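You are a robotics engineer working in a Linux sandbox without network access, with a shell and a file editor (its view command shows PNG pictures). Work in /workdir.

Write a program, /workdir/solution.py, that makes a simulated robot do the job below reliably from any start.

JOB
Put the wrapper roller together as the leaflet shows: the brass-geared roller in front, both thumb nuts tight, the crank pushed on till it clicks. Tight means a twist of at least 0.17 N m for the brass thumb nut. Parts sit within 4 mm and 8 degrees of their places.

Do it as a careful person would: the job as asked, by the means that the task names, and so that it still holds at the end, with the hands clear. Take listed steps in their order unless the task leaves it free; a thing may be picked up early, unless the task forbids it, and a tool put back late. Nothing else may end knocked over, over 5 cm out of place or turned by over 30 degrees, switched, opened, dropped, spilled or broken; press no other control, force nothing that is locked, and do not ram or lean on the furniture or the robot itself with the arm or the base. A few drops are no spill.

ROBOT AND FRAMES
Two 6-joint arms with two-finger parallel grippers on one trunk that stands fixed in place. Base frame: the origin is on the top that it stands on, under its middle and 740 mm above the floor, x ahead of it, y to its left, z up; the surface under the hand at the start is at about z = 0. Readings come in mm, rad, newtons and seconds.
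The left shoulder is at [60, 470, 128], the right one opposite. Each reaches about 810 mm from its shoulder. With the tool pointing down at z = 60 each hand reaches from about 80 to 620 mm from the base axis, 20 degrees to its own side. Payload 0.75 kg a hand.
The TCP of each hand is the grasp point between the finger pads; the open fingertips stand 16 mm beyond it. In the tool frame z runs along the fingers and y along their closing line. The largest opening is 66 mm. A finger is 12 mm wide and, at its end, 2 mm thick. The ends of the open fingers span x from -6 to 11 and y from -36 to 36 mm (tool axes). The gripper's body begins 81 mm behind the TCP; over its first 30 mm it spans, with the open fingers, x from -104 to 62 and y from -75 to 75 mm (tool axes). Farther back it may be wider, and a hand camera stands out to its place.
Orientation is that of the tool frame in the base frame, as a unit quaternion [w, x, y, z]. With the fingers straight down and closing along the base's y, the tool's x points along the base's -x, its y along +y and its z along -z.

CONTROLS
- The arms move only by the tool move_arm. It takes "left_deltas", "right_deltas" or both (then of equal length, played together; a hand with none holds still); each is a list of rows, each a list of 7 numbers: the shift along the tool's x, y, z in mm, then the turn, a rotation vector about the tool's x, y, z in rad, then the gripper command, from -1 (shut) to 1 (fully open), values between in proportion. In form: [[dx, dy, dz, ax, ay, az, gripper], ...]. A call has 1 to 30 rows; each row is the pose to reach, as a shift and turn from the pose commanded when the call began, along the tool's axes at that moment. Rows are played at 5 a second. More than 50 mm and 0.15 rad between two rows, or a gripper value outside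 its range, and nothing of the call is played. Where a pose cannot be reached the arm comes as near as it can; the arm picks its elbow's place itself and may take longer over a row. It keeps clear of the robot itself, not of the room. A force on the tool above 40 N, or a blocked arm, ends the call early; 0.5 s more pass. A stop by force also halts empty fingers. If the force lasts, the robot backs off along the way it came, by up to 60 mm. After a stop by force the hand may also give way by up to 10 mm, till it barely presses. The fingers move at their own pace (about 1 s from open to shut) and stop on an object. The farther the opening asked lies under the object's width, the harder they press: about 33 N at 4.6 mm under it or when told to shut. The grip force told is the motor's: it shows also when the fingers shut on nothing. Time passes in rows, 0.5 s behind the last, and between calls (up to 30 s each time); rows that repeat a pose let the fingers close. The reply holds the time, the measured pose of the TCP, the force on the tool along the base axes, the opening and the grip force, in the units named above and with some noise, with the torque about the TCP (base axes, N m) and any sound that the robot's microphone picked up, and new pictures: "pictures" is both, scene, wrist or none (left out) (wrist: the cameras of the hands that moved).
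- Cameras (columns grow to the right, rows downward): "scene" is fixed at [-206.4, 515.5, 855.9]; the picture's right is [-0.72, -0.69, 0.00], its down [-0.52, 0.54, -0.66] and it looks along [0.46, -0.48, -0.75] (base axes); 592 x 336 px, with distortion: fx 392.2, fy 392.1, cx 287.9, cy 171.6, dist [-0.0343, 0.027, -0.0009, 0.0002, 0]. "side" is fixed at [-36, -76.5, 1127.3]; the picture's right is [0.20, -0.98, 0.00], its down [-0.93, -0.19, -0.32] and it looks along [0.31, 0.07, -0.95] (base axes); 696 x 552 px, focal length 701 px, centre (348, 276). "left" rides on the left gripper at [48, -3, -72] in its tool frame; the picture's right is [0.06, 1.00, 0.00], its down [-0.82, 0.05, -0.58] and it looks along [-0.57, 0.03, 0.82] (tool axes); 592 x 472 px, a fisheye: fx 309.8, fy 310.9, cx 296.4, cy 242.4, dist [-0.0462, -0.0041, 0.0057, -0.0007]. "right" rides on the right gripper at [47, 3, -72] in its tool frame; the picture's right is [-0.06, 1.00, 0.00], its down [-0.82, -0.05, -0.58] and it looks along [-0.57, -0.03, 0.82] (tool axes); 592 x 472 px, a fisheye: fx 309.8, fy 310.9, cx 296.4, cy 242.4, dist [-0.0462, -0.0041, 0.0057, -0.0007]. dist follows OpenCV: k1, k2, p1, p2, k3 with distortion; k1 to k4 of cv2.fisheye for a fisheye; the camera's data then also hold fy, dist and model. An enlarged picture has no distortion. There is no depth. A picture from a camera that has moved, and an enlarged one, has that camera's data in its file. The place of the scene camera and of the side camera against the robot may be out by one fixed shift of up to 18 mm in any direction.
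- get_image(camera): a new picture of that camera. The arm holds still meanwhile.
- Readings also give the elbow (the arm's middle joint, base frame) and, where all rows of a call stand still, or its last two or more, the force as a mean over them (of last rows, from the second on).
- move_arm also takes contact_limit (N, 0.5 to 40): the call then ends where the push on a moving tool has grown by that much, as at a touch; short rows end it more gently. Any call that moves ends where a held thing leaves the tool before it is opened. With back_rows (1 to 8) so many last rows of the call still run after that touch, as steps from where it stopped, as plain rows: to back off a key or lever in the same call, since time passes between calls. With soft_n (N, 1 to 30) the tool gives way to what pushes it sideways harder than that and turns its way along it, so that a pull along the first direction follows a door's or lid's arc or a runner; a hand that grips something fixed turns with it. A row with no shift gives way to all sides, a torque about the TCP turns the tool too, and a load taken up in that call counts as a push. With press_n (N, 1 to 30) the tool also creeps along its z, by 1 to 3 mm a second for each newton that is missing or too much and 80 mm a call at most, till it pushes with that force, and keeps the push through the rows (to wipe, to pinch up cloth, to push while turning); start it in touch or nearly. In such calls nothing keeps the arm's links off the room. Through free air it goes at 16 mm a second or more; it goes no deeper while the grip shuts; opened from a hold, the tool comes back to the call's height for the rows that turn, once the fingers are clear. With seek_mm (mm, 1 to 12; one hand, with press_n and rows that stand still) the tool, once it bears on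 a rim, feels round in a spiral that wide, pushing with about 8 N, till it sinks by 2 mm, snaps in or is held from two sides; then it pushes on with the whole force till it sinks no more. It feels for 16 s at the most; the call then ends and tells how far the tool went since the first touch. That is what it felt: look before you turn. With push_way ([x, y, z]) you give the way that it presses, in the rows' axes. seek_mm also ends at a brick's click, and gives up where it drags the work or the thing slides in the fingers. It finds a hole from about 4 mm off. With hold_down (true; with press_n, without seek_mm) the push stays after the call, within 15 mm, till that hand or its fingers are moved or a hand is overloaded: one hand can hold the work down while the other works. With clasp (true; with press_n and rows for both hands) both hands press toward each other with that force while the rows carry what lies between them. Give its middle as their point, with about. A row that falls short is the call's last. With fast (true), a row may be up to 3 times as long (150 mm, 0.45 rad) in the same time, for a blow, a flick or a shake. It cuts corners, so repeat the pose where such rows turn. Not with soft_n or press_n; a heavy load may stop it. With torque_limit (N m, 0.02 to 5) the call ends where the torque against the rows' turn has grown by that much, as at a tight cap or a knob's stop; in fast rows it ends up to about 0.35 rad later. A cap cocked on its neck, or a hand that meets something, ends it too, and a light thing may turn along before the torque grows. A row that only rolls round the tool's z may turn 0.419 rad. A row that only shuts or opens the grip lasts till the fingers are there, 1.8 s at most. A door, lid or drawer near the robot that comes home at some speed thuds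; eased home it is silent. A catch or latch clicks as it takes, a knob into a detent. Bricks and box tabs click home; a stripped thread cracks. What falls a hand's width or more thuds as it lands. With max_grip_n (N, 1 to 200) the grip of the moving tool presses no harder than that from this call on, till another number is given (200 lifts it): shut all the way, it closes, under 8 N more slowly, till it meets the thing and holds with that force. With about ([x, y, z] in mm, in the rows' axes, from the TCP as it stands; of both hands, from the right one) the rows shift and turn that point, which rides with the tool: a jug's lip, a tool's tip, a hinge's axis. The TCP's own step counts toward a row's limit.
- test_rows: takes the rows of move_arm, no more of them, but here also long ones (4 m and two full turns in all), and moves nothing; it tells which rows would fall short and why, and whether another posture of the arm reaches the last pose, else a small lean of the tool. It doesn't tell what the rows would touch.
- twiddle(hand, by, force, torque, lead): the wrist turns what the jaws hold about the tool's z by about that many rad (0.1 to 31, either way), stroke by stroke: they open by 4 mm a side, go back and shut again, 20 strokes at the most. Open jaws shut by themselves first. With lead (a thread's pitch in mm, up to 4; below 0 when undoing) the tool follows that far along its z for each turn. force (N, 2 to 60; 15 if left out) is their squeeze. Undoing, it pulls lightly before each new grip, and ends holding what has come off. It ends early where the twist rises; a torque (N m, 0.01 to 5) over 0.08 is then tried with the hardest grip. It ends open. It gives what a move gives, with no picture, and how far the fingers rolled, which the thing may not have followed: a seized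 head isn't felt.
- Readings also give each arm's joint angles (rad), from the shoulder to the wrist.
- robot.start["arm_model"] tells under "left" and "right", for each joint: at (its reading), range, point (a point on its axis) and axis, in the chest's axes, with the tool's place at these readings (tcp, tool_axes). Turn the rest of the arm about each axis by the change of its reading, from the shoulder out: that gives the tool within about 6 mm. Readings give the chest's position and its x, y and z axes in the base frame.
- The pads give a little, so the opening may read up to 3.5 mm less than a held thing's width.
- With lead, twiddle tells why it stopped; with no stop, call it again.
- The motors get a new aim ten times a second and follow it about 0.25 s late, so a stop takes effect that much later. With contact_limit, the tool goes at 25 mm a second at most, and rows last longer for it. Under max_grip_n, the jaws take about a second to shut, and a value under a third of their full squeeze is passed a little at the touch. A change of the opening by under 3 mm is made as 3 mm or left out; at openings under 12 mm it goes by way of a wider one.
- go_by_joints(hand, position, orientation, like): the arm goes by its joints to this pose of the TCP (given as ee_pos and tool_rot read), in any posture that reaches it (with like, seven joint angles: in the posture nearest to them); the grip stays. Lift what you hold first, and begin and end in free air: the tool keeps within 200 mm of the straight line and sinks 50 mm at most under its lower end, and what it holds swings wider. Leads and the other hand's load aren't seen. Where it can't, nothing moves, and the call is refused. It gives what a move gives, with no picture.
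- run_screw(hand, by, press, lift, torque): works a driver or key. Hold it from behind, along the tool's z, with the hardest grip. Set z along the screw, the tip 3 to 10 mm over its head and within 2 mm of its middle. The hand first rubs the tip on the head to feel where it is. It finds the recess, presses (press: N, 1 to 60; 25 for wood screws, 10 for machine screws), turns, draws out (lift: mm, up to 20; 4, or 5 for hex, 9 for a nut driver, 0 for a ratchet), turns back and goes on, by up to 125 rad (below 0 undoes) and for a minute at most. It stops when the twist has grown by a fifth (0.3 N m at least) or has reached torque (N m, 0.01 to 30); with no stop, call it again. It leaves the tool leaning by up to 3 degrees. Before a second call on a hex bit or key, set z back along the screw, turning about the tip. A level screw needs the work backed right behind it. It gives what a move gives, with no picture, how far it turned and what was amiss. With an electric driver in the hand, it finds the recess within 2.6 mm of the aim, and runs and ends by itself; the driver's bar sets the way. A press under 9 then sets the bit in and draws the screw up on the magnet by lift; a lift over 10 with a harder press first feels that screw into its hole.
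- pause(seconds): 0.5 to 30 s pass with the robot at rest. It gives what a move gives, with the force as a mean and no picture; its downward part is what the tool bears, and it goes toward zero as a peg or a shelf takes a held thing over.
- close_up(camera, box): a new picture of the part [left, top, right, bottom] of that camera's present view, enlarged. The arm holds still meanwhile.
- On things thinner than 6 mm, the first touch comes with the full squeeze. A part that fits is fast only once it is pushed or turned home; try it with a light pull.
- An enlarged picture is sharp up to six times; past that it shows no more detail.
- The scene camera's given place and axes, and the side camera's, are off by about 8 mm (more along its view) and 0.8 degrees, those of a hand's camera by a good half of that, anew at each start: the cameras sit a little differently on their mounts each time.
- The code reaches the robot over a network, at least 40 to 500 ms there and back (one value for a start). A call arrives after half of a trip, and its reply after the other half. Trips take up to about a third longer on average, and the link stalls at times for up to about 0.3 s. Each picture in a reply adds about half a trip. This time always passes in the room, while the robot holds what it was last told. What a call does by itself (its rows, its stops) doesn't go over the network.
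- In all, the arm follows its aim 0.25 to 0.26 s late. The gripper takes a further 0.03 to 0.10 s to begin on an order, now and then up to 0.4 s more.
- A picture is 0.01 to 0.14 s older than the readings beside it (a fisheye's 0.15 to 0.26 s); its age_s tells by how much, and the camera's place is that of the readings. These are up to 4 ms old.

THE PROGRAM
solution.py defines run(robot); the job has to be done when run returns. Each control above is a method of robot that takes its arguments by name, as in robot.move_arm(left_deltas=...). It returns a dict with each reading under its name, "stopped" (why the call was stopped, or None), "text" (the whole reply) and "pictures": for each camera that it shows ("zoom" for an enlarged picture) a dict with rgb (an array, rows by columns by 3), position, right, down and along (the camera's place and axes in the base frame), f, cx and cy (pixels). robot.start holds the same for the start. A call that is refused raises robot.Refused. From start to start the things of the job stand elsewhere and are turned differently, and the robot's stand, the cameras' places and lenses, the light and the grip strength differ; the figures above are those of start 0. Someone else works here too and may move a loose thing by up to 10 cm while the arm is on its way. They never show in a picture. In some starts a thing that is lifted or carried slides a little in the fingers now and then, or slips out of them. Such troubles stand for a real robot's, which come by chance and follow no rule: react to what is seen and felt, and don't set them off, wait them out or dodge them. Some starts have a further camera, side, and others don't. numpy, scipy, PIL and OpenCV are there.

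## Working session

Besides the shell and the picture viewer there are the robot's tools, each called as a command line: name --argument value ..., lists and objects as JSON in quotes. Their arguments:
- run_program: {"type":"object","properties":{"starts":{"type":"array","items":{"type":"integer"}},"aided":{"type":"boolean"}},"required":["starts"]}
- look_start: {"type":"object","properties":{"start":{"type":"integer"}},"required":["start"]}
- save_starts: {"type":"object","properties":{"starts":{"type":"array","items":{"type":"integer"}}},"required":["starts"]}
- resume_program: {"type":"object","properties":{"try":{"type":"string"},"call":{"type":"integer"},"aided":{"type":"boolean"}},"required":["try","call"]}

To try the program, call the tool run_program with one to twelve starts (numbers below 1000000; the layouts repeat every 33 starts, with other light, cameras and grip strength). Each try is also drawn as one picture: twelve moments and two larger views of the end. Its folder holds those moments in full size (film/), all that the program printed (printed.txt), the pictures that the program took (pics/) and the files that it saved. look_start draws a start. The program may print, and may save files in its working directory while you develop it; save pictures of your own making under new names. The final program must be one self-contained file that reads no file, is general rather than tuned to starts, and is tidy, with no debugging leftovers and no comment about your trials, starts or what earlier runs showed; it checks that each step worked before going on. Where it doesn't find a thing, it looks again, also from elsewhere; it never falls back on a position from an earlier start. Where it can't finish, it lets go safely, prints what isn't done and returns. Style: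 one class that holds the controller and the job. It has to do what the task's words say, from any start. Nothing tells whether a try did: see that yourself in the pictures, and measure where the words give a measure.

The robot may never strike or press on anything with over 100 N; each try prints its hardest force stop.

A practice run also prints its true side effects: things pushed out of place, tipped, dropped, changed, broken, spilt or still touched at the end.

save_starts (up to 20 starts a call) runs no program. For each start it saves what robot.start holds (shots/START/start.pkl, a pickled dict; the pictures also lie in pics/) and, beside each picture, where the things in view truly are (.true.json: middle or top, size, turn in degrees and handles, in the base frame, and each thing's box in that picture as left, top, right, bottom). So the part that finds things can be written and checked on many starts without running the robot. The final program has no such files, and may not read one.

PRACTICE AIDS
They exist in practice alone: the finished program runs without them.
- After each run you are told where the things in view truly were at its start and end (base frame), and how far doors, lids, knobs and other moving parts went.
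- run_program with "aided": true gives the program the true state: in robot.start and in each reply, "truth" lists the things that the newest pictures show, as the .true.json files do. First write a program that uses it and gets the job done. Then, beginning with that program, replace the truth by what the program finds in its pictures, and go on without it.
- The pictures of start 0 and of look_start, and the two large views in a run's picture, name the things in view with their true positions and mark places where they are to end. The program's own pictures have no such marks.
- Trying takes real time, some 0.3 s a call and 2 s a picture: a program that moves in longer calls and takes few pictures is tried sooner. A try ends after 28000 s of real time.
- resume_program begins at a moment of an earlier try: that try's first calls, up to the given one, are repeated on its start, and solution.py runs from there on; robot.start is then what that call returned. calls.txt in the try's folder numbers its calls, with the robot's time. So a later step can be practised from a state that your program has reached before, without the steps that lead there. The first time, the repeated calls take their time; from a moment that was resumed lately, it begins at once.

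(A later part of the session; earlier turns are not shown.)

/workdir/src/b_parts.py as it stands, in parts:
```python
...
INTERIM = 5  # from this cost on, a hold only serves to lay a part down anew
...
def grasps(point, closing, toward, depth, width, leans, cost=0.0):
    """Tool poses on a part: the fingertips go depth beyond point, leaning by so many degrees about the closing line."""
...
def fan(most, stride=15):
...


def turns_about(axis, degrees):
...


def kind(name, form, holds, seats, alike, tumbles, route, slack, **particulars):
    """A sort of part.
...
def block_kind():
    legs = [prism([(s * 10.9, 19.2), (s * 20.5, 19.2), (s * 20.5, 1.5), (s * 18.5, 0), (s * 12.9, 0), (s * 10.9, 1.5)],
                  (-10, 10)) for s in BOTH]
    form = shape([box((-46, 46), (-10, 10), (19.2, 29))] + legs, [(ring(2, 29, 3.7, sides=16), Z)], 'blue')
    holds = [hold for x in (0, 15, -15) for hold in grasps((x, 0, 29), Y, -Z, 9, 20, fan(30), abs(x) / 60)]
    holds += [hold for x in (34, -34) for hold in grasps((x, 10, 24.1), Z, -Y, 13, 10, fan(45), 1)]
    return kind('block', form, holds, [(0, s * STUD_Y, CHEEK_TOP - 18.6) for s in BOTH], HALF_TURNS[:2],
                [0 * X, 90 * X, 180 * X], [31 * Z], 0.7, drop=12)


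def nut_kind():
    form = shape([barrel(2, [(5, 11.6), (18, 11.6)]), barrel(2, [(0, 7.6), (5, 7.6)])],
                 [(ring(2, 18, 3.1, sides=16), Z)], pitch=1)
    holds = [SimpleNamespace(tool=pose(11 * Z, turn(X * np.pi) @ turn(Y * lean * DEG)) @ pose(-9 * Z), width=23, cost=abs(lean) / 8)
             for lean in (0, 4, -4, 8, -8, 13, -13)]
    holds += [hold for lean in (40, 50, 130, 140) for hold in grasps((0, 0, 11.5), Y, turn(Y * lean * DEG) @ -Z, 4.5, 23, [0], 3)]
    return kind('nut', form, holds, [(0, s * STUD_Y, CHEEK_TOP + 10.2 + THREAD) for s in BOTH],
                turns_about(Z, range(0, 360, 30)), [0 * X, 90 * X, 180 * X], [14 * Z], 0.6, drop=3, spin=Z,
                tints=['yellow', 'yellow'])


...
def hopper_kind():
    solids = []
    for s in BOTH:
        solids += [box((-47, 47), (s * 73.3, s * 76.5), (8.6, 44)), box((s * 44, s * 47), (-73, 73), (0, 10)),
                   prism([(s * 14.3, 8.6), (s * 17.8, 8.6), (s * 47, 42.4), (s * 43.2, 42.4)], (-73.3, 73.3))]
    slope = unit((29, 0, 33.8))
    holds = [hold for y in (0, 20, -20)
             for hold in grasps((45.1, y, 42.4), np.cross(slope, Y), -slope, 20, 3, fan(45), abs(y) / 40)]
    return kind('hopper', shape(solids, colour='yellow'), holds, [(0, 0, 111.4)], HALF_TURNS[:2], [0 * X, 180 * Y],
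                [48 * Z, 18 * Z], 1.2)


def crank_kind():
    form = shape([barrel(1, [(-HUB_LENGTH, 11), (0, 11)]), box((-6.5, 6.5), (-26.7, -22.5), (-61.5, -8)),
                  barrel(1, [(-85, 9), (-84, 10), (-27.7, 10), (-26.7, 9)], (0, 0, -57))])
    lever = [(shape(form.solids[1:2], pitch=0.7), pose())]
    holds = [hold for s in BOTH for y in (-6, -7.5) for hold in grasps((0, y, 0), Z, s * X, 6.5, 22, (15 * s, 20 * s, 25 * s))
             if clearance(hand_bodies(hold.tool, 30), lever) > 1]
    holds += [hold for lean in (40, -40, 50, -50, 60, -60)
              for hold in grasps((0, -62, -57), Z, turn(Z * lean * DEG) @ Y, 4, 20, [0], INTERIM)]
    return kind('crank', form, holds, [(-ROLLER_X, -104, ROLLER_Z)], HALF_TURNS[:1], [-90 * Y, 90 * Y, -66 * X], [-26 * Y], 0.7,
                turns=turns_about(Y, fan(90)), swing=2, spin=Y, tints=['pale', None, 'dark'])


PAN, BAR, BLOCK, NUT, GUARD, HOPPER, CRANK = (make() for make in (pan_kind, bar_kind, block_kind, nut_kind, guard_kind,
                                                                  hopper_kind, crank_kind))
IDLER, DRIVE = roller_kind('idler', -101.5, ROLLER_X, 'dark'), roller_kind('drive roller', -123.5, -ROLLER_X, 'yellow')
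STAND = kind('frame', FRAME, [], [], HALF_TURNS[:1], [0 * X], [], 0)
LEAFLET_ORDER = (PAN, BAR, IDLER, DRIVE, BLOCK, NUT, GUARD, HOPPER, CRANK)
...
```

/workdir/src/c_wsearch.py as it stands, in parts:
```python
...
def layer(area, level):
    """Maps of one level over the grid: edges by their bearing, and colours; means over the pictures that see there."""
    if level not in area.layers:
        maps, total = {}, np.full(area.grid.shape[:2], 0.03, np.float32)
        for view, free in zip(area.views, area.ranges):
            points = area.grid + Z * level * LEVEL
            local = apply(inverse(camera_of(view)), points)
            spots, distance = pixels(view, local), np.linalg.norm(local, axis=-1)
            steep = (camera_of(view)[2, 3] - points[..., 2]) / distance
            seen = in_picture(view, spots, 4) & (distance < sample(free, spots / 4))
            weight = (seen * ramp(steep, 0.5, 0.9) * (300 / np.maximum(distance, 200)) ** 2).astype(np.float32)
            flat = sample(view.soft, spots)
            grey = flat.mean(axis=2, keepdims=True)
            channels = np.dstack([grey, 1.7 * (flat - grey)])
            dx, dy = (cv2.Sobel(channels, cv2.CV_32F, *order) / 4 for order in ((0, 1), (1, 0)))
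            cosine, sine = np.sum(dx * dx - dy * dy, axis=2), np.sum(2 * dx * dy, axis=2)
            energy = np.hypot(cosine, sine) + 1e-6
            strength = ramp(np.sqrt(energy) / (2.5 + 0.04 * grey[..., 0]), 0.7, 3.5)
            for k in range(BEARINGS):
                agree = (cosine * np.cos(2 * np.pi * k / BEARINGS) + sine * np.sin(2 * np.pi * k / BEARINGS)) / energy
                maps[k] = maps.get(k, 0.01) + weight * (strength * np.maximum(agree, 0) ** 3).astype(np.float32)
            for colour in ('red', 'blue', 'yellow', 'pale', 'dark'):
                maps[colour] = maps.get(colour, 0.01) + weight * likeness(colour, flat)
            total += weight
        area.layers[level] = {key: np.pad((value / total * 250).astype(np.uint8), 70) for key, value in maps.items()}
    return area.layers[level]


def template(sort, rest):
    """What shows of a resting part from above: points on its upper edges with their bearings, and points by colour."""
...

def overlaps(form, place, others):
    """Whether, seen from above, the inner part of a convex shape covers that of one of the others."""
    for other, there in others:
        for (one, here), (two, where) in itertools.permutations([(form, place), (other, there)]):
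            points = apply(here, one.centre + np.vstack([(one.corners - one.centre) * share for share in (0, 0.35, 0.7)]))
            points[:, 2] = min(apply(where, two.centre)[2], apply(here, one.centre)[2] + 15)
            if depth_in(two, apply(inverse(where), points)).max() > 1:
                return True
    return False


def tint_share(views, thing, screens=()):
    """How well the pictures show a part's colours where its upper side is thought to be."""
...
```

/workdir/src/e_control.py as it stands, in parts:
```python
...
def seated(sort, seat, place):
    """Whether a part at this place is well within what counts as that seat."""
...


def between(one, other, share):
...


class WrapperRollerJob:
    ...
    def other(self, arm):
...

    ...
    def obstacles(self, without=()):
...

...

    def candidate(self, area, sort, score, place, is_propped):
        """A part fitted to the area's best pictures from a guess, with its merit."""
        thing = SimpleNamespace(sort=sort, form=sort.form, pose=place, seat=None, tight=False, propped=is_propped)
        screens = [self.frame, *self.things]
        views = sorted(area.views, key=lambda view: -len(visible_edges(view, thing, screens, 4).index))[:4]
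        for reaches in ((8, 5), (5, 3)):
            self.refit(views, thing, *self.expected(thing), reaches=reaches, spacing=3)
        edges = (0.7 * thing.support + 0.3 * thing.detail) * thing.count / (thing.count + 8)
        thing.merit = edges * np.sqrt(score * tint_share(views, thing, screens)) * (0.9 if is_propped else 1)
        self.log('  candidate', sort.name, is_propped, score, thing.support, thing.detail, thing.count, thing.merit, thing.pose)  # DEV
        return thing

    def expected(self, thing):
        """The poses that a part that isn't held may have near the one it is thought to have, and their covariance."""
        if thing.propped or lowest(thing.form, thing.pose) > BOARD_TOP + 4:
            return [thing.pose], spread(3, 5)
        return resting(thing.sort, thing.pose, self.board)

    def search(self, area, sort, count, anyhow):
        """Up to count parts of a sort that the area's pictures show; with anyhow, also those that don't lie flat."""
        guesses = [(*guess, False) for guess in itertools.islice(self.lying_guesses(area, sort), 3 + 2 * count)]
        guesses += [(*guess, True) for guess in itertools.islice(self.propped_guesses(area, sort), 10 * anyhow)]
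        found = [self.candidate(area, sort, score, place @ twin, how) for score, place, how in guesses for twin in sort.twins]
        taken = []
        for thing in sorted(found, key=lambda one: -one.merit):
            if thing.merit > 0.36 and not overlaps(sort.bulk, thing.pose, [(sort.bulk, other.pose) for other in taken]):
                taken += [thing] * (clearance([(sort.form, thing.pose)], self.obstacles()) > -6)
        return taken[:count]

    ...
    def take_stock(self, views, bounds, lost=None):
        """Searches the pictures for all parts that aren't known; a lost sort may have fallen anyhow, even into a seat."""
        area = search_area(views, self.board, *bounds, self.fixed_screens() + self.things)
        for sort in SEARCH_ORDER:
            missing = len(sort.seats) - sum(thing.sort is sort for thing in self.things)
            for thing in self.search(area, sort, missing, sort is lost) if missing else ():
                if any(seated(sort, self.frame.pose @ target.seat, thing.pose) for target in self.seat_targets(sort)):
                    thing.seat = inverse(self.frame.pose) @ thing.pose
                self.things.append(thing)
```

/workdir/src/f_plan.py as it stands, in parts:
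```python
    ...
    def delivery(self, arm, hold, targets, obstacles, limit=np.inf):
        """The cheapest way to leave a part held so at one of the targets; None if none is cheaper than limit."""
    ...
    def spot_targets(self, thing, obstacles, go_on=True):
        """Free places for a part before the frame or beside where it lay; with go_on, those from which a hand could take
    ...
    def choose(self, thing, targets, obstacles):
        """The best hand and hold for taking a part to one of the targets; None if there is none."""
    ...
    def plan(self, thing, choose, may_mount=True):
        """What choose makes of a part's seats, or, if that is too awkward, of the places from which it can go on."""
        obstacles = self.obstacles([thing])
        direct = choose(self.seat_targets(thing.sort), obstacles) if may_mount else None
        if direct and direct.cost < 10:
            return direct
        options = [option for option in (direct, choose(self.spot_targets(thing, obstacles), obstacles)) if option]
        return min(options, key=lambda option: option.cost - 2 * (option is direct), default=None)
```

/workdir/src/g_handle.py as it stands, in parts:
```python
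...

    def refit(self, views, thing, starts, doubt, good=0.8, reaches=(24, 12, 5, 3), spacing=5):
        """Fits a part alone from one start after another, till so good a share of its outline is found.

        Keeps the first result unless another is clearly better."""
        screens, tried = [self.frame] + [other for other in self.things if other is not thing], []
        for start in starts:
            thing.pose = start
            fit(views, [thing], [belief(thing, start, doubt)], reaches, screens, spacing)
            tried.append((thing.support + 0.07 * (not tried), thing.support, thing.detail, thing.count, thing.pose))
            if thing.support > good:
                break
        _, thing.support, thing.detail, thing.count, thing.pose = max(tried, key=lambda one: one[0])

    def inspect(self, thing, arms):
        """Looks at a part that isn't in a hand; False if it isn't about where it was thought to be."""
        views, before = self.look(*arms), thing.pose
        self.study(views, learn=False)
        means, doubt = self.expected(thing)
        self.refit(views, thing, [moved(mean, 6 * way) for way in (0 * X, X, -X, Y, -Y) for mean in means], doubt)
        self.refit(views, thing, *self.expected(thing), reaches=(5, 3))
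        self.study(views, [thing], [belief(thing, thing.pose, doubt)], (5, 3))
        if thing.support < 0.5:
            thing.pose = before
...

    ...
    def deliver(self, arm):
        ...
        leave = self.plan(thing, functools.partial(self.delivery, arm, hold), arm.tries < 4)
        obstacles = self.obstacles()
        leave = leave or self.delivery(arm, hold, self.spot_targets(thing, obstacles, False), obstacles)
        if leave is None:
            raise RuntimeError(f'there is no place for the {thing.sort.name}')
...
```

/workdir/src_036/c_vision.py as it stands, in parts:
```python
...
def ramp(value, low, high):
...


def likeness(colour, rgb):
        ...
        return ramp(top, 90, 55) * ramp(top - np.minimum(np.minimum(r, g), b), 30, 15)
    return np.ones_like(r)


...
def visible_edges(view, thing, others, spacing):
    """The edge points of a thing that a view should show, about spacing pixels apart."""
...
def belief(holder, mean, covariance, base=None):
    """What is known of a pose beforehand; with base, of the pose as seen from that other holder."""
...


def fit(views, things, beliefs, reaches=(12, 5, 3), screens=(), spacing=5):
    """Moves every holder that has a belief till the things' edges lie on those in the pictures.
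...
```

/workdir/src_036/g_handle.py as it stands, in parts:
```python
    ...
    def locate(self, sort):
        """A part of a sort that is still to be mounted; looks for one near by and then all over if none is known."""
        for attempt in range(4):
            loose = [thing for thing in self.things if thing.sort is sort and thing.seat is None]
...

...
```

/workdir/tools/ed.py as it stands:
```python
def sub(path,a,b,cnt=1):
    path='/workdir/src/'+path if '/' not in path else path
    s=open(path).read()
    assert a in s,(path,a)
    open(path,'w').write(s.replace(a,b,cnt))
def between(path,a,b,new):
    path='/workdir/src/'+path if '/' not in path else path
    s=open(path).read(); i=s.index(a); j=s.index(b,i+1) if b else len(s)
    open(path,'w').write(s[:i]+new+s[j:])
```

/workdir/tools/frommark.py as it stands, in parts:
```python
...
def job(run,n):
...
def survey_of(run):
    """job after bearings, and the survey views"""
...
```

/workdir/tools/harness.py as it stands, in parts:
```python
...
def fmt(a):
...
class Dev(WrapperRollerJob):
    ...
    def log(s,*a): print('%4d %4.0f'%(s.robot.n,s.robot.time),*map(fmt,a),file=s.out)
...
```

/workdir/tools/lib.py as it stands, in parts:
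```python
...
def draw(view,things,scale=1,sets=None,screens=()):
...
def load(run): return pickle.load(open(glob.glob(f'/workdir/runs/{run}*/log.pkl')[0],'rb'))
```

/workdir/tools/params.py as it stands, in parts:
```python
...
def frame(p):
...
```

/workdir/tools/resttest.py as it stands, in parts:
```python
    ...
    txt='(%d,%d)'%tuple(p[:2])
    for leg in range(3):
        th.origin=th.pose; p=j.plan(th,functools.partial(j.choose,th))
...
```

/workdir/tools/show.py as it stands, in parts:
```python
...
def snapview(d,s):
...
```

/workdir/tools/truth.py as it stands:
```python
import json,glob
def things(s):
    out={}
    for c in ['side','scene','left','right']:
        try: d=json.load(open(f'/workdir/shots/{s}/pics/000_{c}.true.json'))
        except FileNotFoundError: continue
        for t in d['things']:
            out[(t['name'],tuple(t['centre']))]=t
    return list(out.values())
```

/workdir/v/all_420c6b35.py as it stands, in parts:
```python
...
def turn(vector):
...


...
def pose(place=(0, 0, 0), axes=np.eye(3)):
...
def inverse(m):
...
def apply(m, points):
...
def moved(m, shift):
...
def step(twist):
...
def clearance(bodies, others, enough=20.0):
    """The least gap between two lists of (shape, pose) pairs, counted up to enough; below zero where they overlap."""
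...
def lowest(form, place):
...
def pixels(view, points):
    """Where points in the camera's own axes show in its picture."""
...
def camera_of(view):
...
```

```bash
cd /workdir && python3 - <<'E'
import sys; sys.path.insert(0,'tools')
from ed import *
f='src/b_parts.py'
sub(f,"for lean in (40, 50, 130, 140) for hold in grasps((0, 0, 11.5), Y, turn(Y * lean * DEG) @ -Z, 4.5, 23, [0], 3)]",
"for lean in (40, 50, 90, 130, 140)\n              for hold in grasps((0, 0, 11.5), Y, turn(Y * lean * DEG) @ -Z, 4.5, 23, [0], 3 if lean < 60 else INTERIM)]")
sub(f,'''    return kind('block',''','''    holds += [hold for lean in (40, 50) for hold in grasps((0, 0, 9), X, turn(X * lean * DEG) @ Z, 4, 41, [0], INTERIM)]
    return kind('block',''')
sub(f,'''    return kind('crank',''','''    holds += grasps((0, -85, -57), X, Y, 25, 20, fan(24, 24), INTERIM)
    return kind('crank',''')
f='src/f_plan.py'
sub(f,'''        return min(options, key=lambda option: option.cost - 2 * (option is direct), default=None)''',
'''        if not options:
            return choose(self.spot_targets(thing, obstacles, False), obstacles)
        return min(options, key=lambda option: option.cost - 2 * (option is direct))''')
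sub(f,'''of the places from which it can go on."""''','''of the places from which it can go on,
        or else of any free place."""''')
f='src/g_handle.py'
sub(f,'''        obstacles = self.obstacles()
        leave = leave or self.delivery(arm, hold, self.spot_targets(thing, obstacles, False), obstacles)
''','')
sub('tools/resttest.py','range(3)','range(4)')
E
(for a in "nut 1" "crank 2" "hopper 1" "pan 0" "bar 1"; do python3 tools/resttest.py 4 $a 6; done > /tmp/a.txt 2>&1 &
for a in  "block 2" "guard 1" "drive 0" "hopper 0" "bar 0"; do python3 tools/resttest.py 4 $a 6; done > /tmp/b.txt 2>&1; wait); cat /tmp/a.txt /tmp/b.txt
```

```text
nut 1 (320,-62)r10.2 l3.0 | (298,-114)r8.0 l3.0 | (308,-94)r17.4 l3.0 | (343,-80)r3.9 | (319,-56)r16.7 l3.0 | (279,-133)r3.5 39s
crank 2 (432,-234)r5.0 r5.4 r0.4 | (398,-173)r5.4 r0.4 | (345,-293)r5.4 r0.4 | (357,-236)r5.4 r0.4 | (389,-171)r5.4 r0.4 | (374,-238)r5.4 r0.4 11s
hopper 1 (306,-190)FAIL | (275,-328)FAIL | (290,-253)FAIL | (254,-359)FAIL | (296,-304)FAIL | (326,-176)FAIL 4s
pan 0 (286,287)l0.3 | (253,313)l0.3 | (314,230)l0.3 | (260,325)l0.3 | (291,330)l0.3 | (286,295)l0.3 1s
bar 1 (396,-133)r5.1 | (410,-152)r8.3 | (423,-135)r5.9 | (410,-128)r7.2 l2.0 | (426,-157)r9.6 | (432,-145)r7.5 91s
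block 2 (283,50)l6.9 l15.3 l4.1 | (213,178)l9.3 l4.1 | (106,161)r9.2 l4.1 | (205,202)l9.3 l4.1 | (148,162)r10.7 l4.2 | (312,50)l5.0 l5.0 l5.0 l5.0 43s
guard 1 (356,-184)r5.6 l3.2 | (405,-183)r17.4 l3.2 | (347,-164)r5.7 l3.2 | (400,-167)r5.6 l3.2 | (396,-162)r2.0 r3.6 l3.2 | (343,-136)r5.6 l3.2 14s
drive 0 (472,292)l3.3 | (383,180)l3.3 | (403,173)l4.0 | (504,302)l3.3 | (518,308)l5.1 | (418,201)l3.3 23s
hopper 0 (272,-307)r0.0 | (239,-285)r0.0 | (311,-204)r0.0 | (378,-171)r3.6 | (321,-198)l0.0 | (243,-386)r0.0 0s
bar 0 (491,-98)r1.5 | (500,-243)r1.1 | (490,-187)r3.0 | (465,-154)r6.5 | (473,-151)r1.6 | (428,-152)r1.5 5s
```

```bash
cd /workdir && sed -i "s/\[(0, 0, 111.4)\], HALF_TURNS\[:2\], \[0 \* X, 180 \* Y\],/[(0, 0, 111.4)], HALF_TURNS[:2], [0 * X],/" src/b_parts.py && cat > tools/losttest.py <<'E'
"""losttest.py run mark sortprefix x y look1 look2 .."""
import sys; sys.path.insert(0,'/workdir/tools')
from frommark import *
run,n,name,x,y=sys.argv[1:6]; s=job(run,int(n)); sort=[k for k in LEAFLET_ORDER if k.name.startswith(name)][0]
d=glob.glob('/workdir/runs/%s*'%run)[0]; S={x['n']:x for x in pickle.load(open(d+'/dev.pkl','rb'))['snaps']}
views=[snapview(d,S[int(k)])[0] for k in sys.argv[6:]]
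s.things=[t for t in s.things if t.sort is not sort or t.seat is not None]
for a in s.arms: a.held=None
k=len(s.things); t0=time.process_time(); m=np.array([float(x),float(y)])
s.take_stock(views,(m-190,m+190),sort)
for t in s.things[k:]: print('FOUND',t.sort.name,t.propped,fmt(apply(t.pose,t.form.centre)),fmt(t.pose),t.seat is not None,'%.2f'%t.merit)
print('%.0fs'%(time.process_time()-t0))
E
ls runs/036_start5/mark_07* runs/036_start6/mark_00* runs/036_start6/look00* runs/036_start13/mark_03* runs/036_start13/look03[34]* | xargs -n1 basename | tr '\n' ' '; grep -n "no crank\|candidate crank" runs/036_start12/log.txt | cut -c1-140 | head -14
```

```text
look0337.png look0340.png look0343.png look0346.png mark_0322.pkl mark_0332.pkl mark_0333.pkl mark_0337.pkl mark_0351.pkl mark_0374.pkl mark_0710.pkl mark_0711.pkl mark_0726.pkl mark_0728.pkl mark_0786.pkl look0007.png look0010.png look0013.png look0016.png look0020.png look0023.png look0026.png look0029.png look0033.png look0043.png look0046.png look0049.png look0052.png look0055.png look0058.png look0062.png look0065.png look0068.png look0071.png look0075.png look0078.png look0081.png look0084.png look0088.png look0091.png look0094.png look0097.png mark_0029.pkl mark_0038.pkl mark_0040.pkl mark_0097.pkl 55:  29   40   candidate crank 0.37 0.79 0.93 327 0.24 [374.1 -273.5 19.8 0.5 -89.1 -0.0]
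56:  29   40   candidate crank 0.35 0.31 0.42 103 0.19 [338.8 -551.1 10.6 -0.2 89.1 -0.4]
57:  29   40   candidate crank 0.31 0.23 0.31 89 0.13 [242.7 -538.7 10.9 -69.2 68.1 70.1]
58:  29   40   candidate crank 0.31 0.24 0.45 118 0.15 [298.8 -550.3 10.6 -1.2 -88.9 -0.6]
59:  29   40   candidate crank 0.28 0.38 0.48 314 0.12 [475.6 -265.3 18.2 -7.6 89.1 6.5]
536: 659 1081   candidate crank 0.46 0.77 0.89 216 0.32 [374.1 -273.3 19.9 0.0 -89.4 -0.1]
537: 659 1081   candidate crank 0.27 0.23 0.28 125 0.12 [311.0 -551.1 11.6 -0.6 -89.7 -0.9]
538: 659 1081   candidate crank 0.25 0.21 0.23 119 0.10 [368.5 -551.6 11.4 -0.4 89.2 0.5]
539: 659 1081   candidate crank 0.23 0.36 0.37 239 0.01 [514.2 194.0 24.4 -63.9 76.0 77.1]
540: 659 1081   candidate crank 0.22 0.36 0.48 231 0.01 [516.8 114.2 22.7 -67.8 73.7 77.3]
549: 685 1120   candidate crank 0.39 0.79 0.92 340 0.26 [374.0 -273.3 19.8 0.4 -89.6 0.1]
550: 685 1120   candidate crank 0.33 0.34 0.42 109 0.19 [338.4 -551.1 10.5 -0.9 89.1 0.1]
551: 685 1120   candidate crank 0.32 0.27 0.53 133 0.17 [363.0 -551.1 11.3 -0.1 88.7 0.4]
552: 685 1120   candidate crank 0.30 0.22 0.27 106 0.12 [243.4 -539.3 10.9 -68.8 68.3 69.9]
```

```bash
cd /workdir && cat > /tmp/cand.py <<'E'
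import sys,re; sys.path.insert(0,'/workdir/tools')
from frommark import *
import truth as TR
rows=[]
K={k.name:k for k in LEAFLET_ORDER}
for d in sorted(glob.glob('/workdir/runs/036_*')):
    st=int(d.split('start')[1]); T=TR.things(st%33)
    n0=int(sorted(glob.glob(d+'/mark_*.pkl'))[0][-8:-4]); s=job(d.split('/')[-1],n0); fo=np.array([t for t in T if 'frame' in t['name']][0]['centre'])-(0,14,77)
    for l in open(d+'/log.txt'):
        m=re.match(r'\s*(\d+)\s+\d+\s+candidate (.*?) ([\d.]+) ([\d.]+) ([\d.]+) (\d+) ([\d.]+) \[(.*)\]',l)
        if not m or int(m.group(1))>n0: continue
        k=K[m.group(2)]; sc,su,de,c,me=map(float,m.groups()[2:7]); tw=np.array(m.group(8).split(),float); P=step(tw*[1,1,1,DEG,DEG,DEG])
        cc=apply(inverse(s.frame.pose)@P,k.form.centre)+fo
        dist=min(np.linalg.norm(cc-t['centre']) for t in T if k.name.split()[0] in t['name'].split())
        e=(0.7*su+0.3*de)*c/(c+8); tint=(me/e)**2/sc
        rows.append((k.name,st,dist,sc,su,de,c,tint,me,e))
for name in K:
    R=[r for r in rows if r[0]==name]
    best={}
    t=[r for r in R if r[2]<6]; f=[r for r in R if r[2]>25]
    t.sort(key=lambda r:r[8]); f.sort(key=lambda r:-r[8])
    P=lambda r:'s%d sc%.2f su%.2f de%.2f ti%.2f m%.2f'%(r[1],r[3],r[4],r[5],r[7],r[8])
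    print(name,len(t),'TRUE ',' | '.join(map(P,t[:3])))
    print('     ',len(f),'FALSE',' | '.join(map(P,f[:3])), '| max su %.2f'%max([r[4] for r in f]+[0]))
E
python3 /tmp/cand.py; python3 tools/losttest.py 036_start5 728 crank 350 -150 731 734 | cut -c1-140 | sort -k11 | tail -22
```

```text
 728    0   candidate crank False 0.24 0.24 0.32 60 0.06 [267.2 -208.0 23.0 72.9 62.8 -62.5]
 728    0   candidate crank False 0.23 0.24 0.25 101 0.08 [268.7 -107.4 22.6 -70.6 -71.7 -81.1]
 728    0   candidate crank False 0.24 0.22 0.27 80 0.07 [269.4 -240.6 23.1 68.1 66.3 -57.1]
 728    0   candidate crank False 0.24 0.20 0.24 106 0.07 [269.6 -278.5 23.1 68.9 66.0 -57.4]
 728    0   candidate crank False 0.60 0.88 0.88 145 0.56 [308.4 -116.6 11.6 -64.2 -21.3 33.9]
 728    0   candidate crank True 0.28 0.13 0.32 42 0.05 [323.1 -2.6 16.3 -118.4 105.9 54.8]
 728    0   candidate crank True 0.27 0.07 0.83 53 0.05 [324.4 17.2 15.3 -79.7 69.3 61.3]
 728    0   candidate crank True 0.26 0.27 0.90 76 0.06 [325.5 20.5 50.7 -66.2 71.8 73.8]
 728    0   candidate crank True 0.26 0.30 0.87 96 0.08 [328.0 -12.0 73.0 -66.5 72.2 73.5]
 728    0   candidate crank True 0.27 0.22 0.98 73 0.05 [328.2 -31.2 73.9 70.8 -64.0 67.0]
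 728    0   candidate crank True 0.26 0.30 0.87 83 0.10 [328.5 -59.3 61.4 -30.7 27.6 86.7]
 728    0   candidate crank True 0.28 0.33 0.77 116 0.11 [330.4 -30.6 98.4 70.5 -62.7 66.5]
 728    0   candidate crank True 0.26 0.21 0.53 105 0.07 [333.6 -56.6 107.4 66.8 -74.5 56.0]
 728    0   candidate crank True 0.26 0.30 0.32 79 0.10 [334.2 23.7 108.5 -69.5 76.7 80.3]
 728    0   candidate crank True 0.26 0.15 0.67 105 0.06 [335.2 -78.5 104.8 63.7 -78.2 65.0]Traceback (most recent call last):
  File "/tmp/cand.py", line 15, in <module>
    e=(0.7*su+0.3*de)*c/(c+8); tint=(me/e)**2/sc
                                     ~~^~
ZeroDivisionError: float division by zero
Traceback (most recent call last):
  File "/workdir/tools/losttest.py", line 10, in <module>
    s.take_stock(views,(m-190,m+190),sort)
    ~~~~~~~~~~~~^^^^^^^^^^^^^^^^^^^^^^^^^^
  File "/workdir/v/all_c5e34f02.py", line 1336, in take_stock
    for thing in self.search(area, sort, missing, sort is lost) if missing else ():
                 ~~~~~~~~~~~^^^^^^^^^^^^^^^^^^^^^^^^^^^^^^^^^^^
  File "/workdir/v/all_c5e34f02.py", line 1285, in search
    taken += [thing] * (clearance([(sort.form, thing.pose)], self.obstacles()) > -6)
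             ~~~~~~~~^~~~~~~~~~~~~~~~~~~~~~~~~~~~~~~~~~~~~~~~~~~~~~~~~~~~~~~~~~~~~~~
TypeError: can't multiply sequence by non-int of type 'numpy.bool'
```

```bash
cd /workdir && python3 - <<'E'
import sys; sys.path.insert(0,'tools')
from ed import *
sub('src/e_control.py','''            if thing.merit > 0.36 and not overlaps(sort.bulk, thing.pose, [(sort.bulk, other.pose) for other in taken]):
                taken += [thing] * (clearance([(sort.form, thing.pose)], self.obstacles()) > -6)
''','''            if (thing.merit > 0.36 and clearance([(sort.form, thing.pose)], self.obstacles()) > -6
                    and not overlaps(sort.bulk, thing.pose, [(sort.bulk, other.pose) for other in taken])):
                taken.append(thing)
''')
E
sed -i 's|tint=(me/e)\*\*2/sc|tint=(me/(e+1e-6))**2/sc|' /tmp/cand.py; python3 /tmp/cand.py; python3 tools/losttest.py 036_start5 728 crank 350 -150 731 734 | grep -v candidate;  python3 tools/losttest.py 036_start6 40 pan 400 0 43 46 | cut -c1-130 | tail -17;  python3 tools/losttest.py 036_start13 337 nut 280 -150 340 343 | cut -c1-130 | tail -4
```

```text
pan 12 TRUE  s11 sc0.68 su0.73 de0.87 ti0.97 m0.61 | s10 sc0.71 su0.73 de0.92 ti1.00 m0.65 | s14 sc0.72 su0.72 de0.93 ti1.01 m0.65
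      47 FALSE s14 sc0.36 su0.49 de0.60 ti1.03 m0.31 | s4 sc0.38 su0.32 de0.87 ti1.01 m0.29 | s5 sc0.51 su0.44 de0.45 ti0.88 m0.29 | max su 0.57
bar 26 TRUE  s6 sc0.78 su0.81 de0.96 ti0.98 m0.73 | s15 sc0.79 su0.84 de0.95 ti1.00 m0.74 | s6 sc0.77 su0.89 de0.94 ti0.99 m0.77
      50 FALSE s11 sc0.87 su0.86 de0.96 ti1.02 m0.82 | s4 sc0.88 su0.86 de0.96 ti1.01 m0.82 | s15 sc0.86 su0.84 de0.91 ti0.97 m0.77 | max su 0.88
idler 12 TRUE  s6 sc0.51 su0.60 de0.81 ti0.63 m0.37 | s14 sc0.47 su0.67 de0.80 ti0.77 m0.42 | s11 sc0.54 su0.66 de0.82 ti0.80 m0.46
      47 FALSE s12 sc0.33 su0.35 de0.72 ti0.66 m0.21 | s11 sc0.36 su0.27 de0.43 ti0.94 m0.18 | s13 sc0.27 su0.44 de0.80 ti0.48 m0.18 | max su 0.52
drive roller 12 TRUE  s10 sc0.49 su0.67 de0.77 ti0.59 m0.37 | s4 sc0.51 su0.66 de0.75 ti0.72 m0.41 | s11 sc0.51 su0.66 de0.76 ti0.79 m0.43
      45 FALSE s13 sc0.26 su0.42 de0.67 ti0.53 m0.17 | s13 sc0.27 su0.37 de0.44 ti0.51 m0.14 | s14 sc0.25 su0.25 de0.38 ti0.98 m0.14 | max su 0.61
block 61 TRUE  s4 sc0.35 su0.22 de0.29 ti0.89 m0.13 | s14 sc0.31 su0.32 de0.21 ti0.81 m0.14 | s12 sc0.33 su0.27 de0.32 ti0.89 m0.15
      4 FALSE s9 sc0.43 su0.48 de0.40 ti0.57 m0.22 | s9 sc0.41 su0.50 de0.45 ti0.53 m0.22 | s15 sc0.31 su0.50 de0.34 ti0.76 m0.21 | max su 0.50
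nut 67 TRUE  s12 sc0.30 su0.59 de0.44 ti0.81 m0.25 | s1 sc0.32 su0.64 de0.22 ti0.92 m0.26 | s12 sc0.50 su0.59 de0.46 ti0.55 m0.27
      4 FALSE s15 sc0.47 su0.62 de0.75 ti0.21 m0.08 | s4 sc0.53 su0.00 de0.80 ti0.47 m0.04 | s4 sc0.62 su0.00 de0.80 ti0.63 m0.03 | max su 0.62
guard 26 TRUE  s14 sc0.90 su0.70 de0.77 ti1.00 m0.67 | s3 sc0.92 su0.72 de0.77 ti1.00 m0.69 | s13 sc0.90 su0.75 de0.77 ti0.99 m0.70
      90 FALSE s15 sc0.83 su0.36 de0.97 ti1.00 m0.46 | s15 sc0.81 su0.35 de0.97 ti0.96 m0.44 | s13 sc0.73 su0.50 de0.57 ti0.99 m0.43 | max su 0.55
hopper 24 TRUE  s1 sc0.69 su0.45 de0.42 ti0.83 m0.33 | s3 sc0.72 su0.46 de0.32 ti0.89 m0.33 | s13 sc0.64 su0.50 de0.46 ti0.79 m0.34
      35 FALSE s4 sc0.34 su0.46 de0.09 ti0.73 m0.17 | s15 sc0.31 su0.35 de0.23 ti0.75 m0.15 | s4 sc0.31 su0.35 de0.05 ti0.72 m0.12 | max su 0.46
crank 12 TRUE  s12 sc0.37 su0.79 de0.93 ti0.24 m0.24 | s6 sc0.38 su0.88 de0.93 ti0.25 m0.27 | s10 sc0.44 su0.78 de0.95 ti0.38 m0.33
      48 FALSE s1 sc0.45 su0.44 de0.52 ti0.91 m0.29 | s4 sc0.44 su0.46 de0.52 ti0.88 m0.29 | s3 sc0.41 su0.46 de0.56 ti0.83 m0.28 | max su 0.55
FOUND crank False [334.82 -149.97 39.40] [308.4 -116.6 11.6 -64.2 -21.3 33.9] False 0.56
20s
  40    0   candidate pan False 0.31 0.36 0.17 263 0.14 [293.8 -3.1 8.2 -2.0 -0.3 0.7]
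  40    0   candidate pan False 0.31 0.37 0.04 240 0.12 [293.7 -30.2 7.7 -0.1 -0.5 0.1]
  40    0   candidate pan False 0.28 0.24 0.92 126 0.19 [531.7 59.7 7.7 1.2 2.4 0.9]
  40    0   candidate pan False 0.27 0.36 0.12 266 0.12 [306.8 -2.6 8.2 -1.4 0.5 -0.1]
  40    0   candidate pan False 0.26 0.33 0.15 257 0.10 [320.1 -1.8 8.1 0.1 0.3 -0.5]
  40    0   candidate pan True 0.75 0.97 0.96 232 0.73 [422.6 -0.8 22.5 0.7 -2.5 0.7]
  40    0   candidate pan True 0.74 0.97 0.96 240 0.72 [422.6 -0.6 22.5 4.0 0.5 -179.3]
  40    0   candidate pan True 0.72 0.97 0.96 232 0.71 [422.6 -0.8 22.5 0.7 -2.5 0.7]
  40    0   candidate pan True 0.72 0.97 0.99 233 0.71 [422.1 -0.2 23.4 0.8 -1.8 0.6]
  40    0   candidate pan True 0.69 0.98 0.96 240 0.70 [422.6 -0.8 22.5 3.9 1.1 -179.3]
  40    0   candidate pan True 0.68 0.98 0.96 233 0.69 [422.5 -0.6 22.6 0.7 -2.4 0.6]
  40    0   candidate pan True 0.63 0.95 0.89 183 0.63 [425.3 -3.4 16.3 0.7 -8.1 0.7]
  40    0   candidate pan True 0.62 0.75 0.94 148 0.52 [428.2 3.3 21.5 -43.5 5.7 174.3]
  40    0   candidate pan True 0.58 0.71 0.91 250 0.50 [416.9 -0.1 36.2 -1.9 5.5 -0.3]
  40    0   candidate pan True 0.55 0.71 0.77 253 0.45 [411.0 4.6 48.2 0.5 6.5 -0.0]
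FOUND pan True [422.13 -0.89 32.12] [422.6 -0.8 22.5 0.7 -2.5 0.7] True 0.73
5s
 337    0   candidate nut True 0.32 0.20 0.64 2 0.01 [355.2 17.6 17.8 48.9 79.3 65.1]
FOUND nut False [307.99 -276.75 17.06] [308.1 -276.9 8.1 -0.9 -0.9 -0.8] False 0.69
FOUND nut False [264.64 -115.39 16.77] [264.6 -115.5 25.8 -179.3 0.2 -0.3] False 0.51
3s
```

```bash
cd /workdir && python3 tools/losttest.py 036_start13 337 nut 280 -150 340 343 | cut -c1-130 | grep False; python3 - <<'E'
import sys; sys.path.insert(0,'/workdir/tools')
from frommark import *
d='/workdir/runs/036_start13'; S={x['n']:x for x in pickle.load(open(d+'/dev.pkl','rb'))['snaps']}
ims=[]
for n in (340,343):
    v=snapview(d,S[n])[0]; u=pixels(v,apply(inverse(camera_of(v)),np.array([264.6,-115.4,17]))).astype(int)
    ims.append(cv2.resize(v.rgb[u[1]-30:u[1]+30,u[0]-30:u[0]+30,::-1],None,fx=5,fy=5,interpolation=cv2.INTER_CUBIC))
for run in ('036_start12','036_start6'):
    s,views=survey_of(run); c=s.frame.pose[:3,3]+(-15,-317,19)
    v=max(views,key=lambda v:-np.linalg.norm(camera_of(v)[:2,3]-c[:2])); u=pixels(v,apply(inverse(camera_of(v)),c)).astype(int)
    ims.append(cv2.resize(v.rgb[u[1]-50:u[1]+50,u[0]-50:u[0]+50,::-1],None,fx=3,fy=3,interpolation=cv2.INTER_CUBIC))
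cv2.imwrite('/workdir/v/m.png',np.hstack(ims))
E
```

```text
 337    0   candidate nut False 0.83 0.85 0.97 50 0.69 [308.1 -276.9 8.1 -0.9 -0.9 -0.8]
 337    0   candidate nut False 0.77 0.75 0.37 53 0.48 [308.2 -277.2 26.4 178.3 20.6 0.7]
 337    0   candidate nut False 0.75 0.72 0.80 58 0.51 [264.6 -115.5 25.8 -179.3 0.2 -0.3]
 337    0   candidate nut False 0.64 0.72 0.75 51 0.46 [265.0 -117.4 7.7 0.3 -0.3 12.7]
 337    0   candidate nut False 0.38 0.66 0.94 50 0.39 [254.8 -122.1 18.9 48.4 88.4 85.5]
 337    0   candidate nut False 0.38 0.67 0.59 54 0.34 [272.9 -111.4 19.3 80.9 -41.5 -33.8]
 337    0   candidate nut False 0.38 0.62 0.77 62 0.33 [271.7 -117.9 19.5 79.4 -56.1 -63.0]
FOUND nut False [307.99 -276.75 17.06] [308.1 -276.9 8.1 -0.9 -0.9 -0.8] False 0.69
FOUND nut False [264.64 -115.39 16.77] [264.6 -115.5 25.8 -179.3 0.2 -0.3] False 0.51
```

View /workdir/v/m.png

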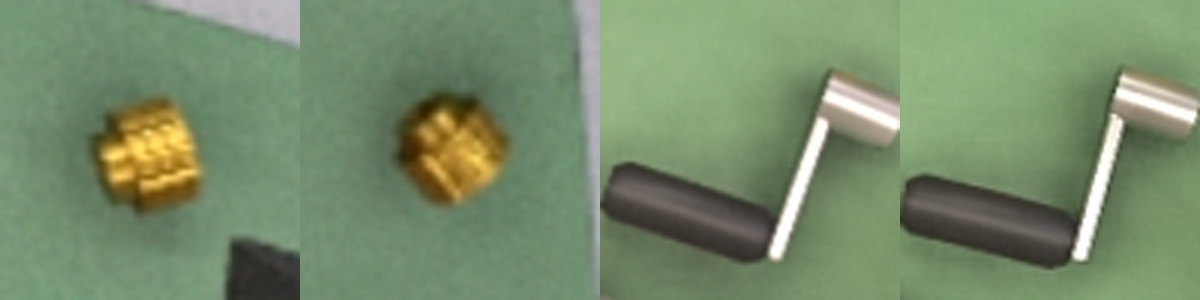

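```bash
cd /workdir && cat > /tmp/t.py <<'E'
import sys; sys.path.insert(0,'/workdir/tools')
from frommark import *
s=job('036_start13',337); d='/workdir/runs/036_start13'; S={x['n']:x for x in pickle.load(open(d+'/dev.pkl','rb'))['snaps']}
s.things=[t for t in s.things if t.sort is not NUT]
area=NS(views=[snapview(d,S[n])[0] for n in (340,343)])
res=[]
for yaw in range(0,360,30):
    P=pose((264.6,-115.5,8),turn(Z*yaw*DEG))@NUT.rests[1]; P=moved(P,(np.array([264.6,-115.5,0])-apply(P,NUT.form.centre))*(1,1,0))
    res.append(s.candidate(area,NUT,0.75,P,False))
b=max(res,key=lambda t:t.merit)
ims=[]
for v in area.views:
    u=pixels(v,apply(inverse(camera_of(v)),np.array([264.6,-115.4,17]))).astype(int)
    im=draw(v,[b],5); ims.append(im[(u[1]-30)*5:(u[1]+30)*5,(u[0]-30)*5:(u[0]+30)*5])
cv2.imwrite('/workdir/v/m.png',np.hstack(ims))
print(template(NUT,NUT.rests[1])[0].round(1))
E
python3 /tmp/t.py | cut -c1-120
```

```text
 337    0   candidate nut False 0.75 0.66 0.74 64 0.50 [263.0 -108.2 19.3 90.3 6.9 15.9]
 337    0   candidate nut False 0.75 0.62 0.88 61 0.49 [258.8 -107.1 19.5 86.2 28.5 19.9]
 337    0   candidate nut False 0.75 0.63 0.65 57 0.41 [254.6 -113.5 19.6 71.8 65.7 56.6]
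 337    0   candidate nut False 0.75 0.68 0.65 53 0.48 [253.9 -118.9 19.6 62.0 75.7 69.5]
 337    0   candidate nut False 0.75 0.43 0.94 57 0.36 [259.6 -119.5 18.9 57.5 86.4 94.8]
 337    0   candidate nut False 0.75 0.60 0.69 55 0.45 [259.7 -126.4 19.2 34.3 111.3 115.1]
 337    0   candidate nut False 0.75 0.57 0.72 57 0.41 [264.7 -127.7 19.3 -3.2 122.4 123.8]
 337    0   candidate nut False 0.75 0.81 0.82 56 0.61 [270.6 -126.7 19.3 35.6 -110.1 -114.2]
 337    0   candidate nut False 0.75 0.58 0.72 56 0.41 [273.2 -117.0 19.5 63.1 -82.1 -88.2]
 337    0   candidate nut False 0.75 0.60 0.60 60 0.42 [271.4 -118.3 19.5 78.6 -57.6 -64.3]
 337    0   candidate nut False 0.75 0.65 0.62 54 0.47 [273.1 -111.5 19.2 79.8 -42.2 -35.1]
 337    0   candidate nut False 0.75 0.73 0.63 63 0.51 [268.4 -108.1 19.4 90.0 -11.6 -20.4]
[[ 11.6 -17.5  11.6   0. ]
 [ 11.6 -14.5  11.6   0. ]
 [ 11.6  -9.5  11.6   0. ]
 [ 11.6  -6.5  11.6   0. ]
 [-11.6 -14.5  11.6   3.1]
 [-11.6 -11.5  11.6   3.1]
 [-11.6  -6.5  11.6   3.1]
 [  9.9  -5.   17.5   1.6]
 [  9.9 -18.   17.5  -1.6]
 [ -3.9 -18.   22.5  -1.6]
 [ -6.9  -5.   20.9   1.6]
 [  8.6  -5.   19.4   1.6]
 [  0.6  -5.   23.1   1.6]
 [  4.9  -5.   22.    1.6]
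 [ -9.9  -5.   17.5   1.6]
 [  9.3 -18.   18.5  -1.6]
 [ -9.3 -18.   18.5  -1.6]
 [-10.4 -18.   16.5  -1.6]
 [  5.9 -18.   21.5  -1.6]
 [  7.8 -18.   20.2  -1.6]
 [ -7.6  -0.5  11.6   3.1]
 [  7.6  -0.5  11.6   0. ]
 [ -2.2   0.   18.8   1.6]
 [ -2.2  -5.   18.8  -1.6]
 [ -4.8   0.   17.4   1.6]
 [ -5.8   0.   16.4   1.6]
 [  4.8   0.   17.4   1.6]
 [ -0.7   0.   19.1   1.6]
 [ -3.6   0.   18.3   1.6]
 [ -6.7   0.   15.2   1.6]
 [  2.2  -5.   18.8  -1.6]
 [ -4.8  -5.   17.4  -1.6]
 [ -6.7  -5.   15.2  -1.6]
 [  3.6  -5.   18.3  -1.6]
 [  0.7  -5.   19.1  -1.6]]
```

View /workdir/v/m.png

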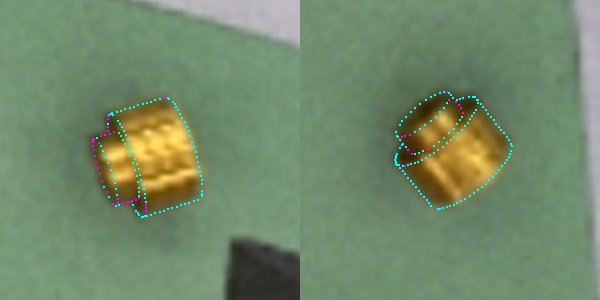

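```bash
cd /workdir && python3 - <<'E'
import sys; sys.path.insert(0,'tools')
from ed import *
f='src/c_vision.py'
sub(f,'''    return np.ones_like(r)
''','''    if colour == 'grey':
        return ramp(top, 135, 95) * ramp(top - np.minimum(np.minimum(r, g), b), 36, 20)
    return np.ones_like(r)
''')
sub('src/c_wsearch.py',"'pale', 'dark'):","'pale', 'grey'):")
sub('src/b_parts.py',"tints=['pale', None, 'dark'])","tints=['pale', None, 'grey'])")
sub('src/b_parts.py',"ROLLER_X, 'dark')","ROLLER_X, 'grey')")
sub('src/c_wsearch.py','''def overlaps(''','''def tumbled(sort, place):
    """A round part's other ways of lying at the same spot."""
    level = (rest for rest in sort.rests if abs(rest[2, :3] @ sort.spin) < 0.5)
    rests = sort.rests + [flip @ rest for rest in level for flip in turns_about(Z, range(24, 360, 24))]
    floor = apply(place, sort.form.centre) * (1, 1, 0) + Z * lowest(sort.form, place)
    return [moved(rest, floor - apply(rest, sort.form.centre) * (1, 1, 0)) for rest in rests]


def overlaps(''')
f='src/e_control.py'
between(f,'    def candidate(self','    def expected','''    def candidate(self, views, sort, place, is_propped=False, instead_of=None):
        """A part fitted from a guess to the best of these pictures, with its merit."""
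        thing = SimpleNamespace(sort=sort, form=sort.form, pose=place, seat=None, tight=False, propped=is_propped)
        screens = [self.frame] + [other for other in self.things if other is not instead_of]
        views = sorted(views, key=lambda view: -len(visible_edges(view, thing, screens, 4).index))[:4]
        for reaches in ((8, 5), (5, 3)):
            means, doubt = self.expected(thing)
            refit(views, thing, screens, means, doubt, reaches=reaches, spacing=3)
        edges = (0.7 * thing.support + 0.3 * thing.detail) * thing.count / (thing.count + 8)
        thing.merit = edges ** 1.5 * tint_share(views, thing, screens) ** 0.3 * (0.9 if is_propped else 1)
        self.log('  candidate', sort.name, is_propped, thing.support, thing.detail, thing.count, thing.merit, thing.pose)  # DEV
        return thing

    def sort_out_nut(self, views, nut):
        """A nut looks much the same however it lies, so every way is tried."""
        if not nut.propped:
            options = [self.candidate(views, NUT, place, instead_of=nut) for place in [nut.pose, *tumbled(NUT, nut.pose)]]
            nut.pose = max(options, key=lambda option: option.merit * (1.1 if option is options[0] else 1)).pose

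''')
between(f,'''        found = [self.candidate(area''','''        for thing in sorted(found''','''        found, taken = [], []
        for (score, place, is_propped), twin in itertools.product(guesses, sort.twins):
            found.append(self.candidate(area.views, sort, place @ twin, is_propped))
            found[-1].merit *= score ** 0.3
''')
sub(f,"thing.merit > 0.36","thing.merit > 0.3")
sub(f,'''                if any(seated(''','''                if sort is NUT and lost is NUT:
                    self.sort_out_nut(views, thing)
                if any(seated(''')
f='src/g_handle.py'
between(f,'    def refit(self','    def inspect','''    def refit(self, views, thing, starts, doubt, **options):
        refit(views, thing, [self.frame] + [other for other in self.things if other is not thing], starts, doubt, **options)

''')
sub(f,'''        self.refit(views, thing, *self.expected(thing), reaches=(5, 3))
''','''        if thing.sort is NUT:
            self.sort_out_nut(views, thing)
        means, doubt = self.expected(thing)
        self.refit(views, thing, means, doubt, reaches=(5, 3))
''')
f='src/c_vision.py'
s=open(f).read().rstrip()+'''


def refit(views, thing, screens, starts, doubt, good=0.8, reaches=(24, 12, 5, 3), spacing=5):
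    """Fits a part alone from one start after another, till so good a share of its outline is found.

    Keeps the first result unless another is clearly better."""
    tried = []
    for start in starts:
        thing.pose = start
        fit(views, [thing], [belief(thing, start, doubt)], reaches, screens, spacing)
        tried.append((thing.support + 0.07 * (not tried), thing.support, thing.detail, thing.count, thing.pose))
        if thing.support > good:
            break
    _, thing.support, thing.detail, thing.count, thing.pose = max(tried, key=lambda one: one[0])
'''
open(f,'w').write(s)
E
python3 tools/losttest.py 036_start13 337 nut 280 -150 340 343 | grep -v candid
cat > /tmp/t.py <<'E'
import sys; sys.path.insert(0,'/workdir/tools')
from frommark import *
for d in sorted(glob.glob('/workdir/runs/036_*')):
    run=d.split('/')[-1]; S=pickle.load(open(d+'/dev.pkl','rb'))['snaps']; marks=[int(f[-8:-4]) for f in sorted(glob.glob(d+'/mark_*.pkl'))]
    seen=[int(l.split()[0]) for l in open(d+'/log.txt') if '  seen' in l]; out=[]
    for n in seen:
        x=[x for x in S if x['n']==n][-1]
        if x['things'][-1][0]!='nut': continue
        s=job(run,max(m for m in marks if m<n)); s.out=open('/dev/null','w'); s.things=[t for t in s.things if t.sort is not NUT]
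        s.frame.pose=x['things'][0][1]; P=x['things'][-1][1]; v=[snapview(d,x)[0]]
        o=[s.candidate(v,NUT,p) for p in [P,*tumbled(NUT,P)]]
        out.append('%.2f/%.2f/%.2f/%.2f'%(o[0].merit,o[1].merit,o[3].merit,max(t.merit for t in o[2:3]+o[4:])))
    print(run,out[:4])
E
python3 /tmp/t.py
```

```text
FOUND nut False [307.99 -276.75 17.06] [308.1 -276.9 8.1 -0.9 -0.9 -1.5] False 0.63
FOUND nut False [265.60 -118.68 19.53] [270.6 -126.1 19.5 27.1 -107.6 -104.3] False 0.46
5s
036_start1 ['0.65/0.66/0.46/0.34', '0.69/0.67/0.48/0.34']
036_start10 ['0.60/0.62/0.48/0.38', '0.71/0.70/0.51/0.37', '0.56/0.55/0.47/0.34', '0.64/0.63/0.46/0.35']
036_start11 ['0.65/0.65/0.46/0.34', '0.66/0.66/0.49/0.35', '0.73/0.73/0.55/0.34']
036_start12 ['0.68/0.68/0.45/0.39', '0.63/0.62/0.47/0.35']
036_start13 ['0.68/0.68/0.48/0.37', '0.71/0.70/0.51/0.36']
036_start14 []
036_start15 ['0.62/0.61/0.46/0.36', '0.64/0.63/0.45/0.37', '0.72/0.73/0.47/0.39']
036_start3 ['0.61/0.58/0.46/0.36', '0.67/0.67/0.47/0.32']
036_start4 []
036_start5 ['0.71/0.71/0.47/0.34', '0.68/0.68/0.51/0.34']
036_start6 []
036_start9 []
```

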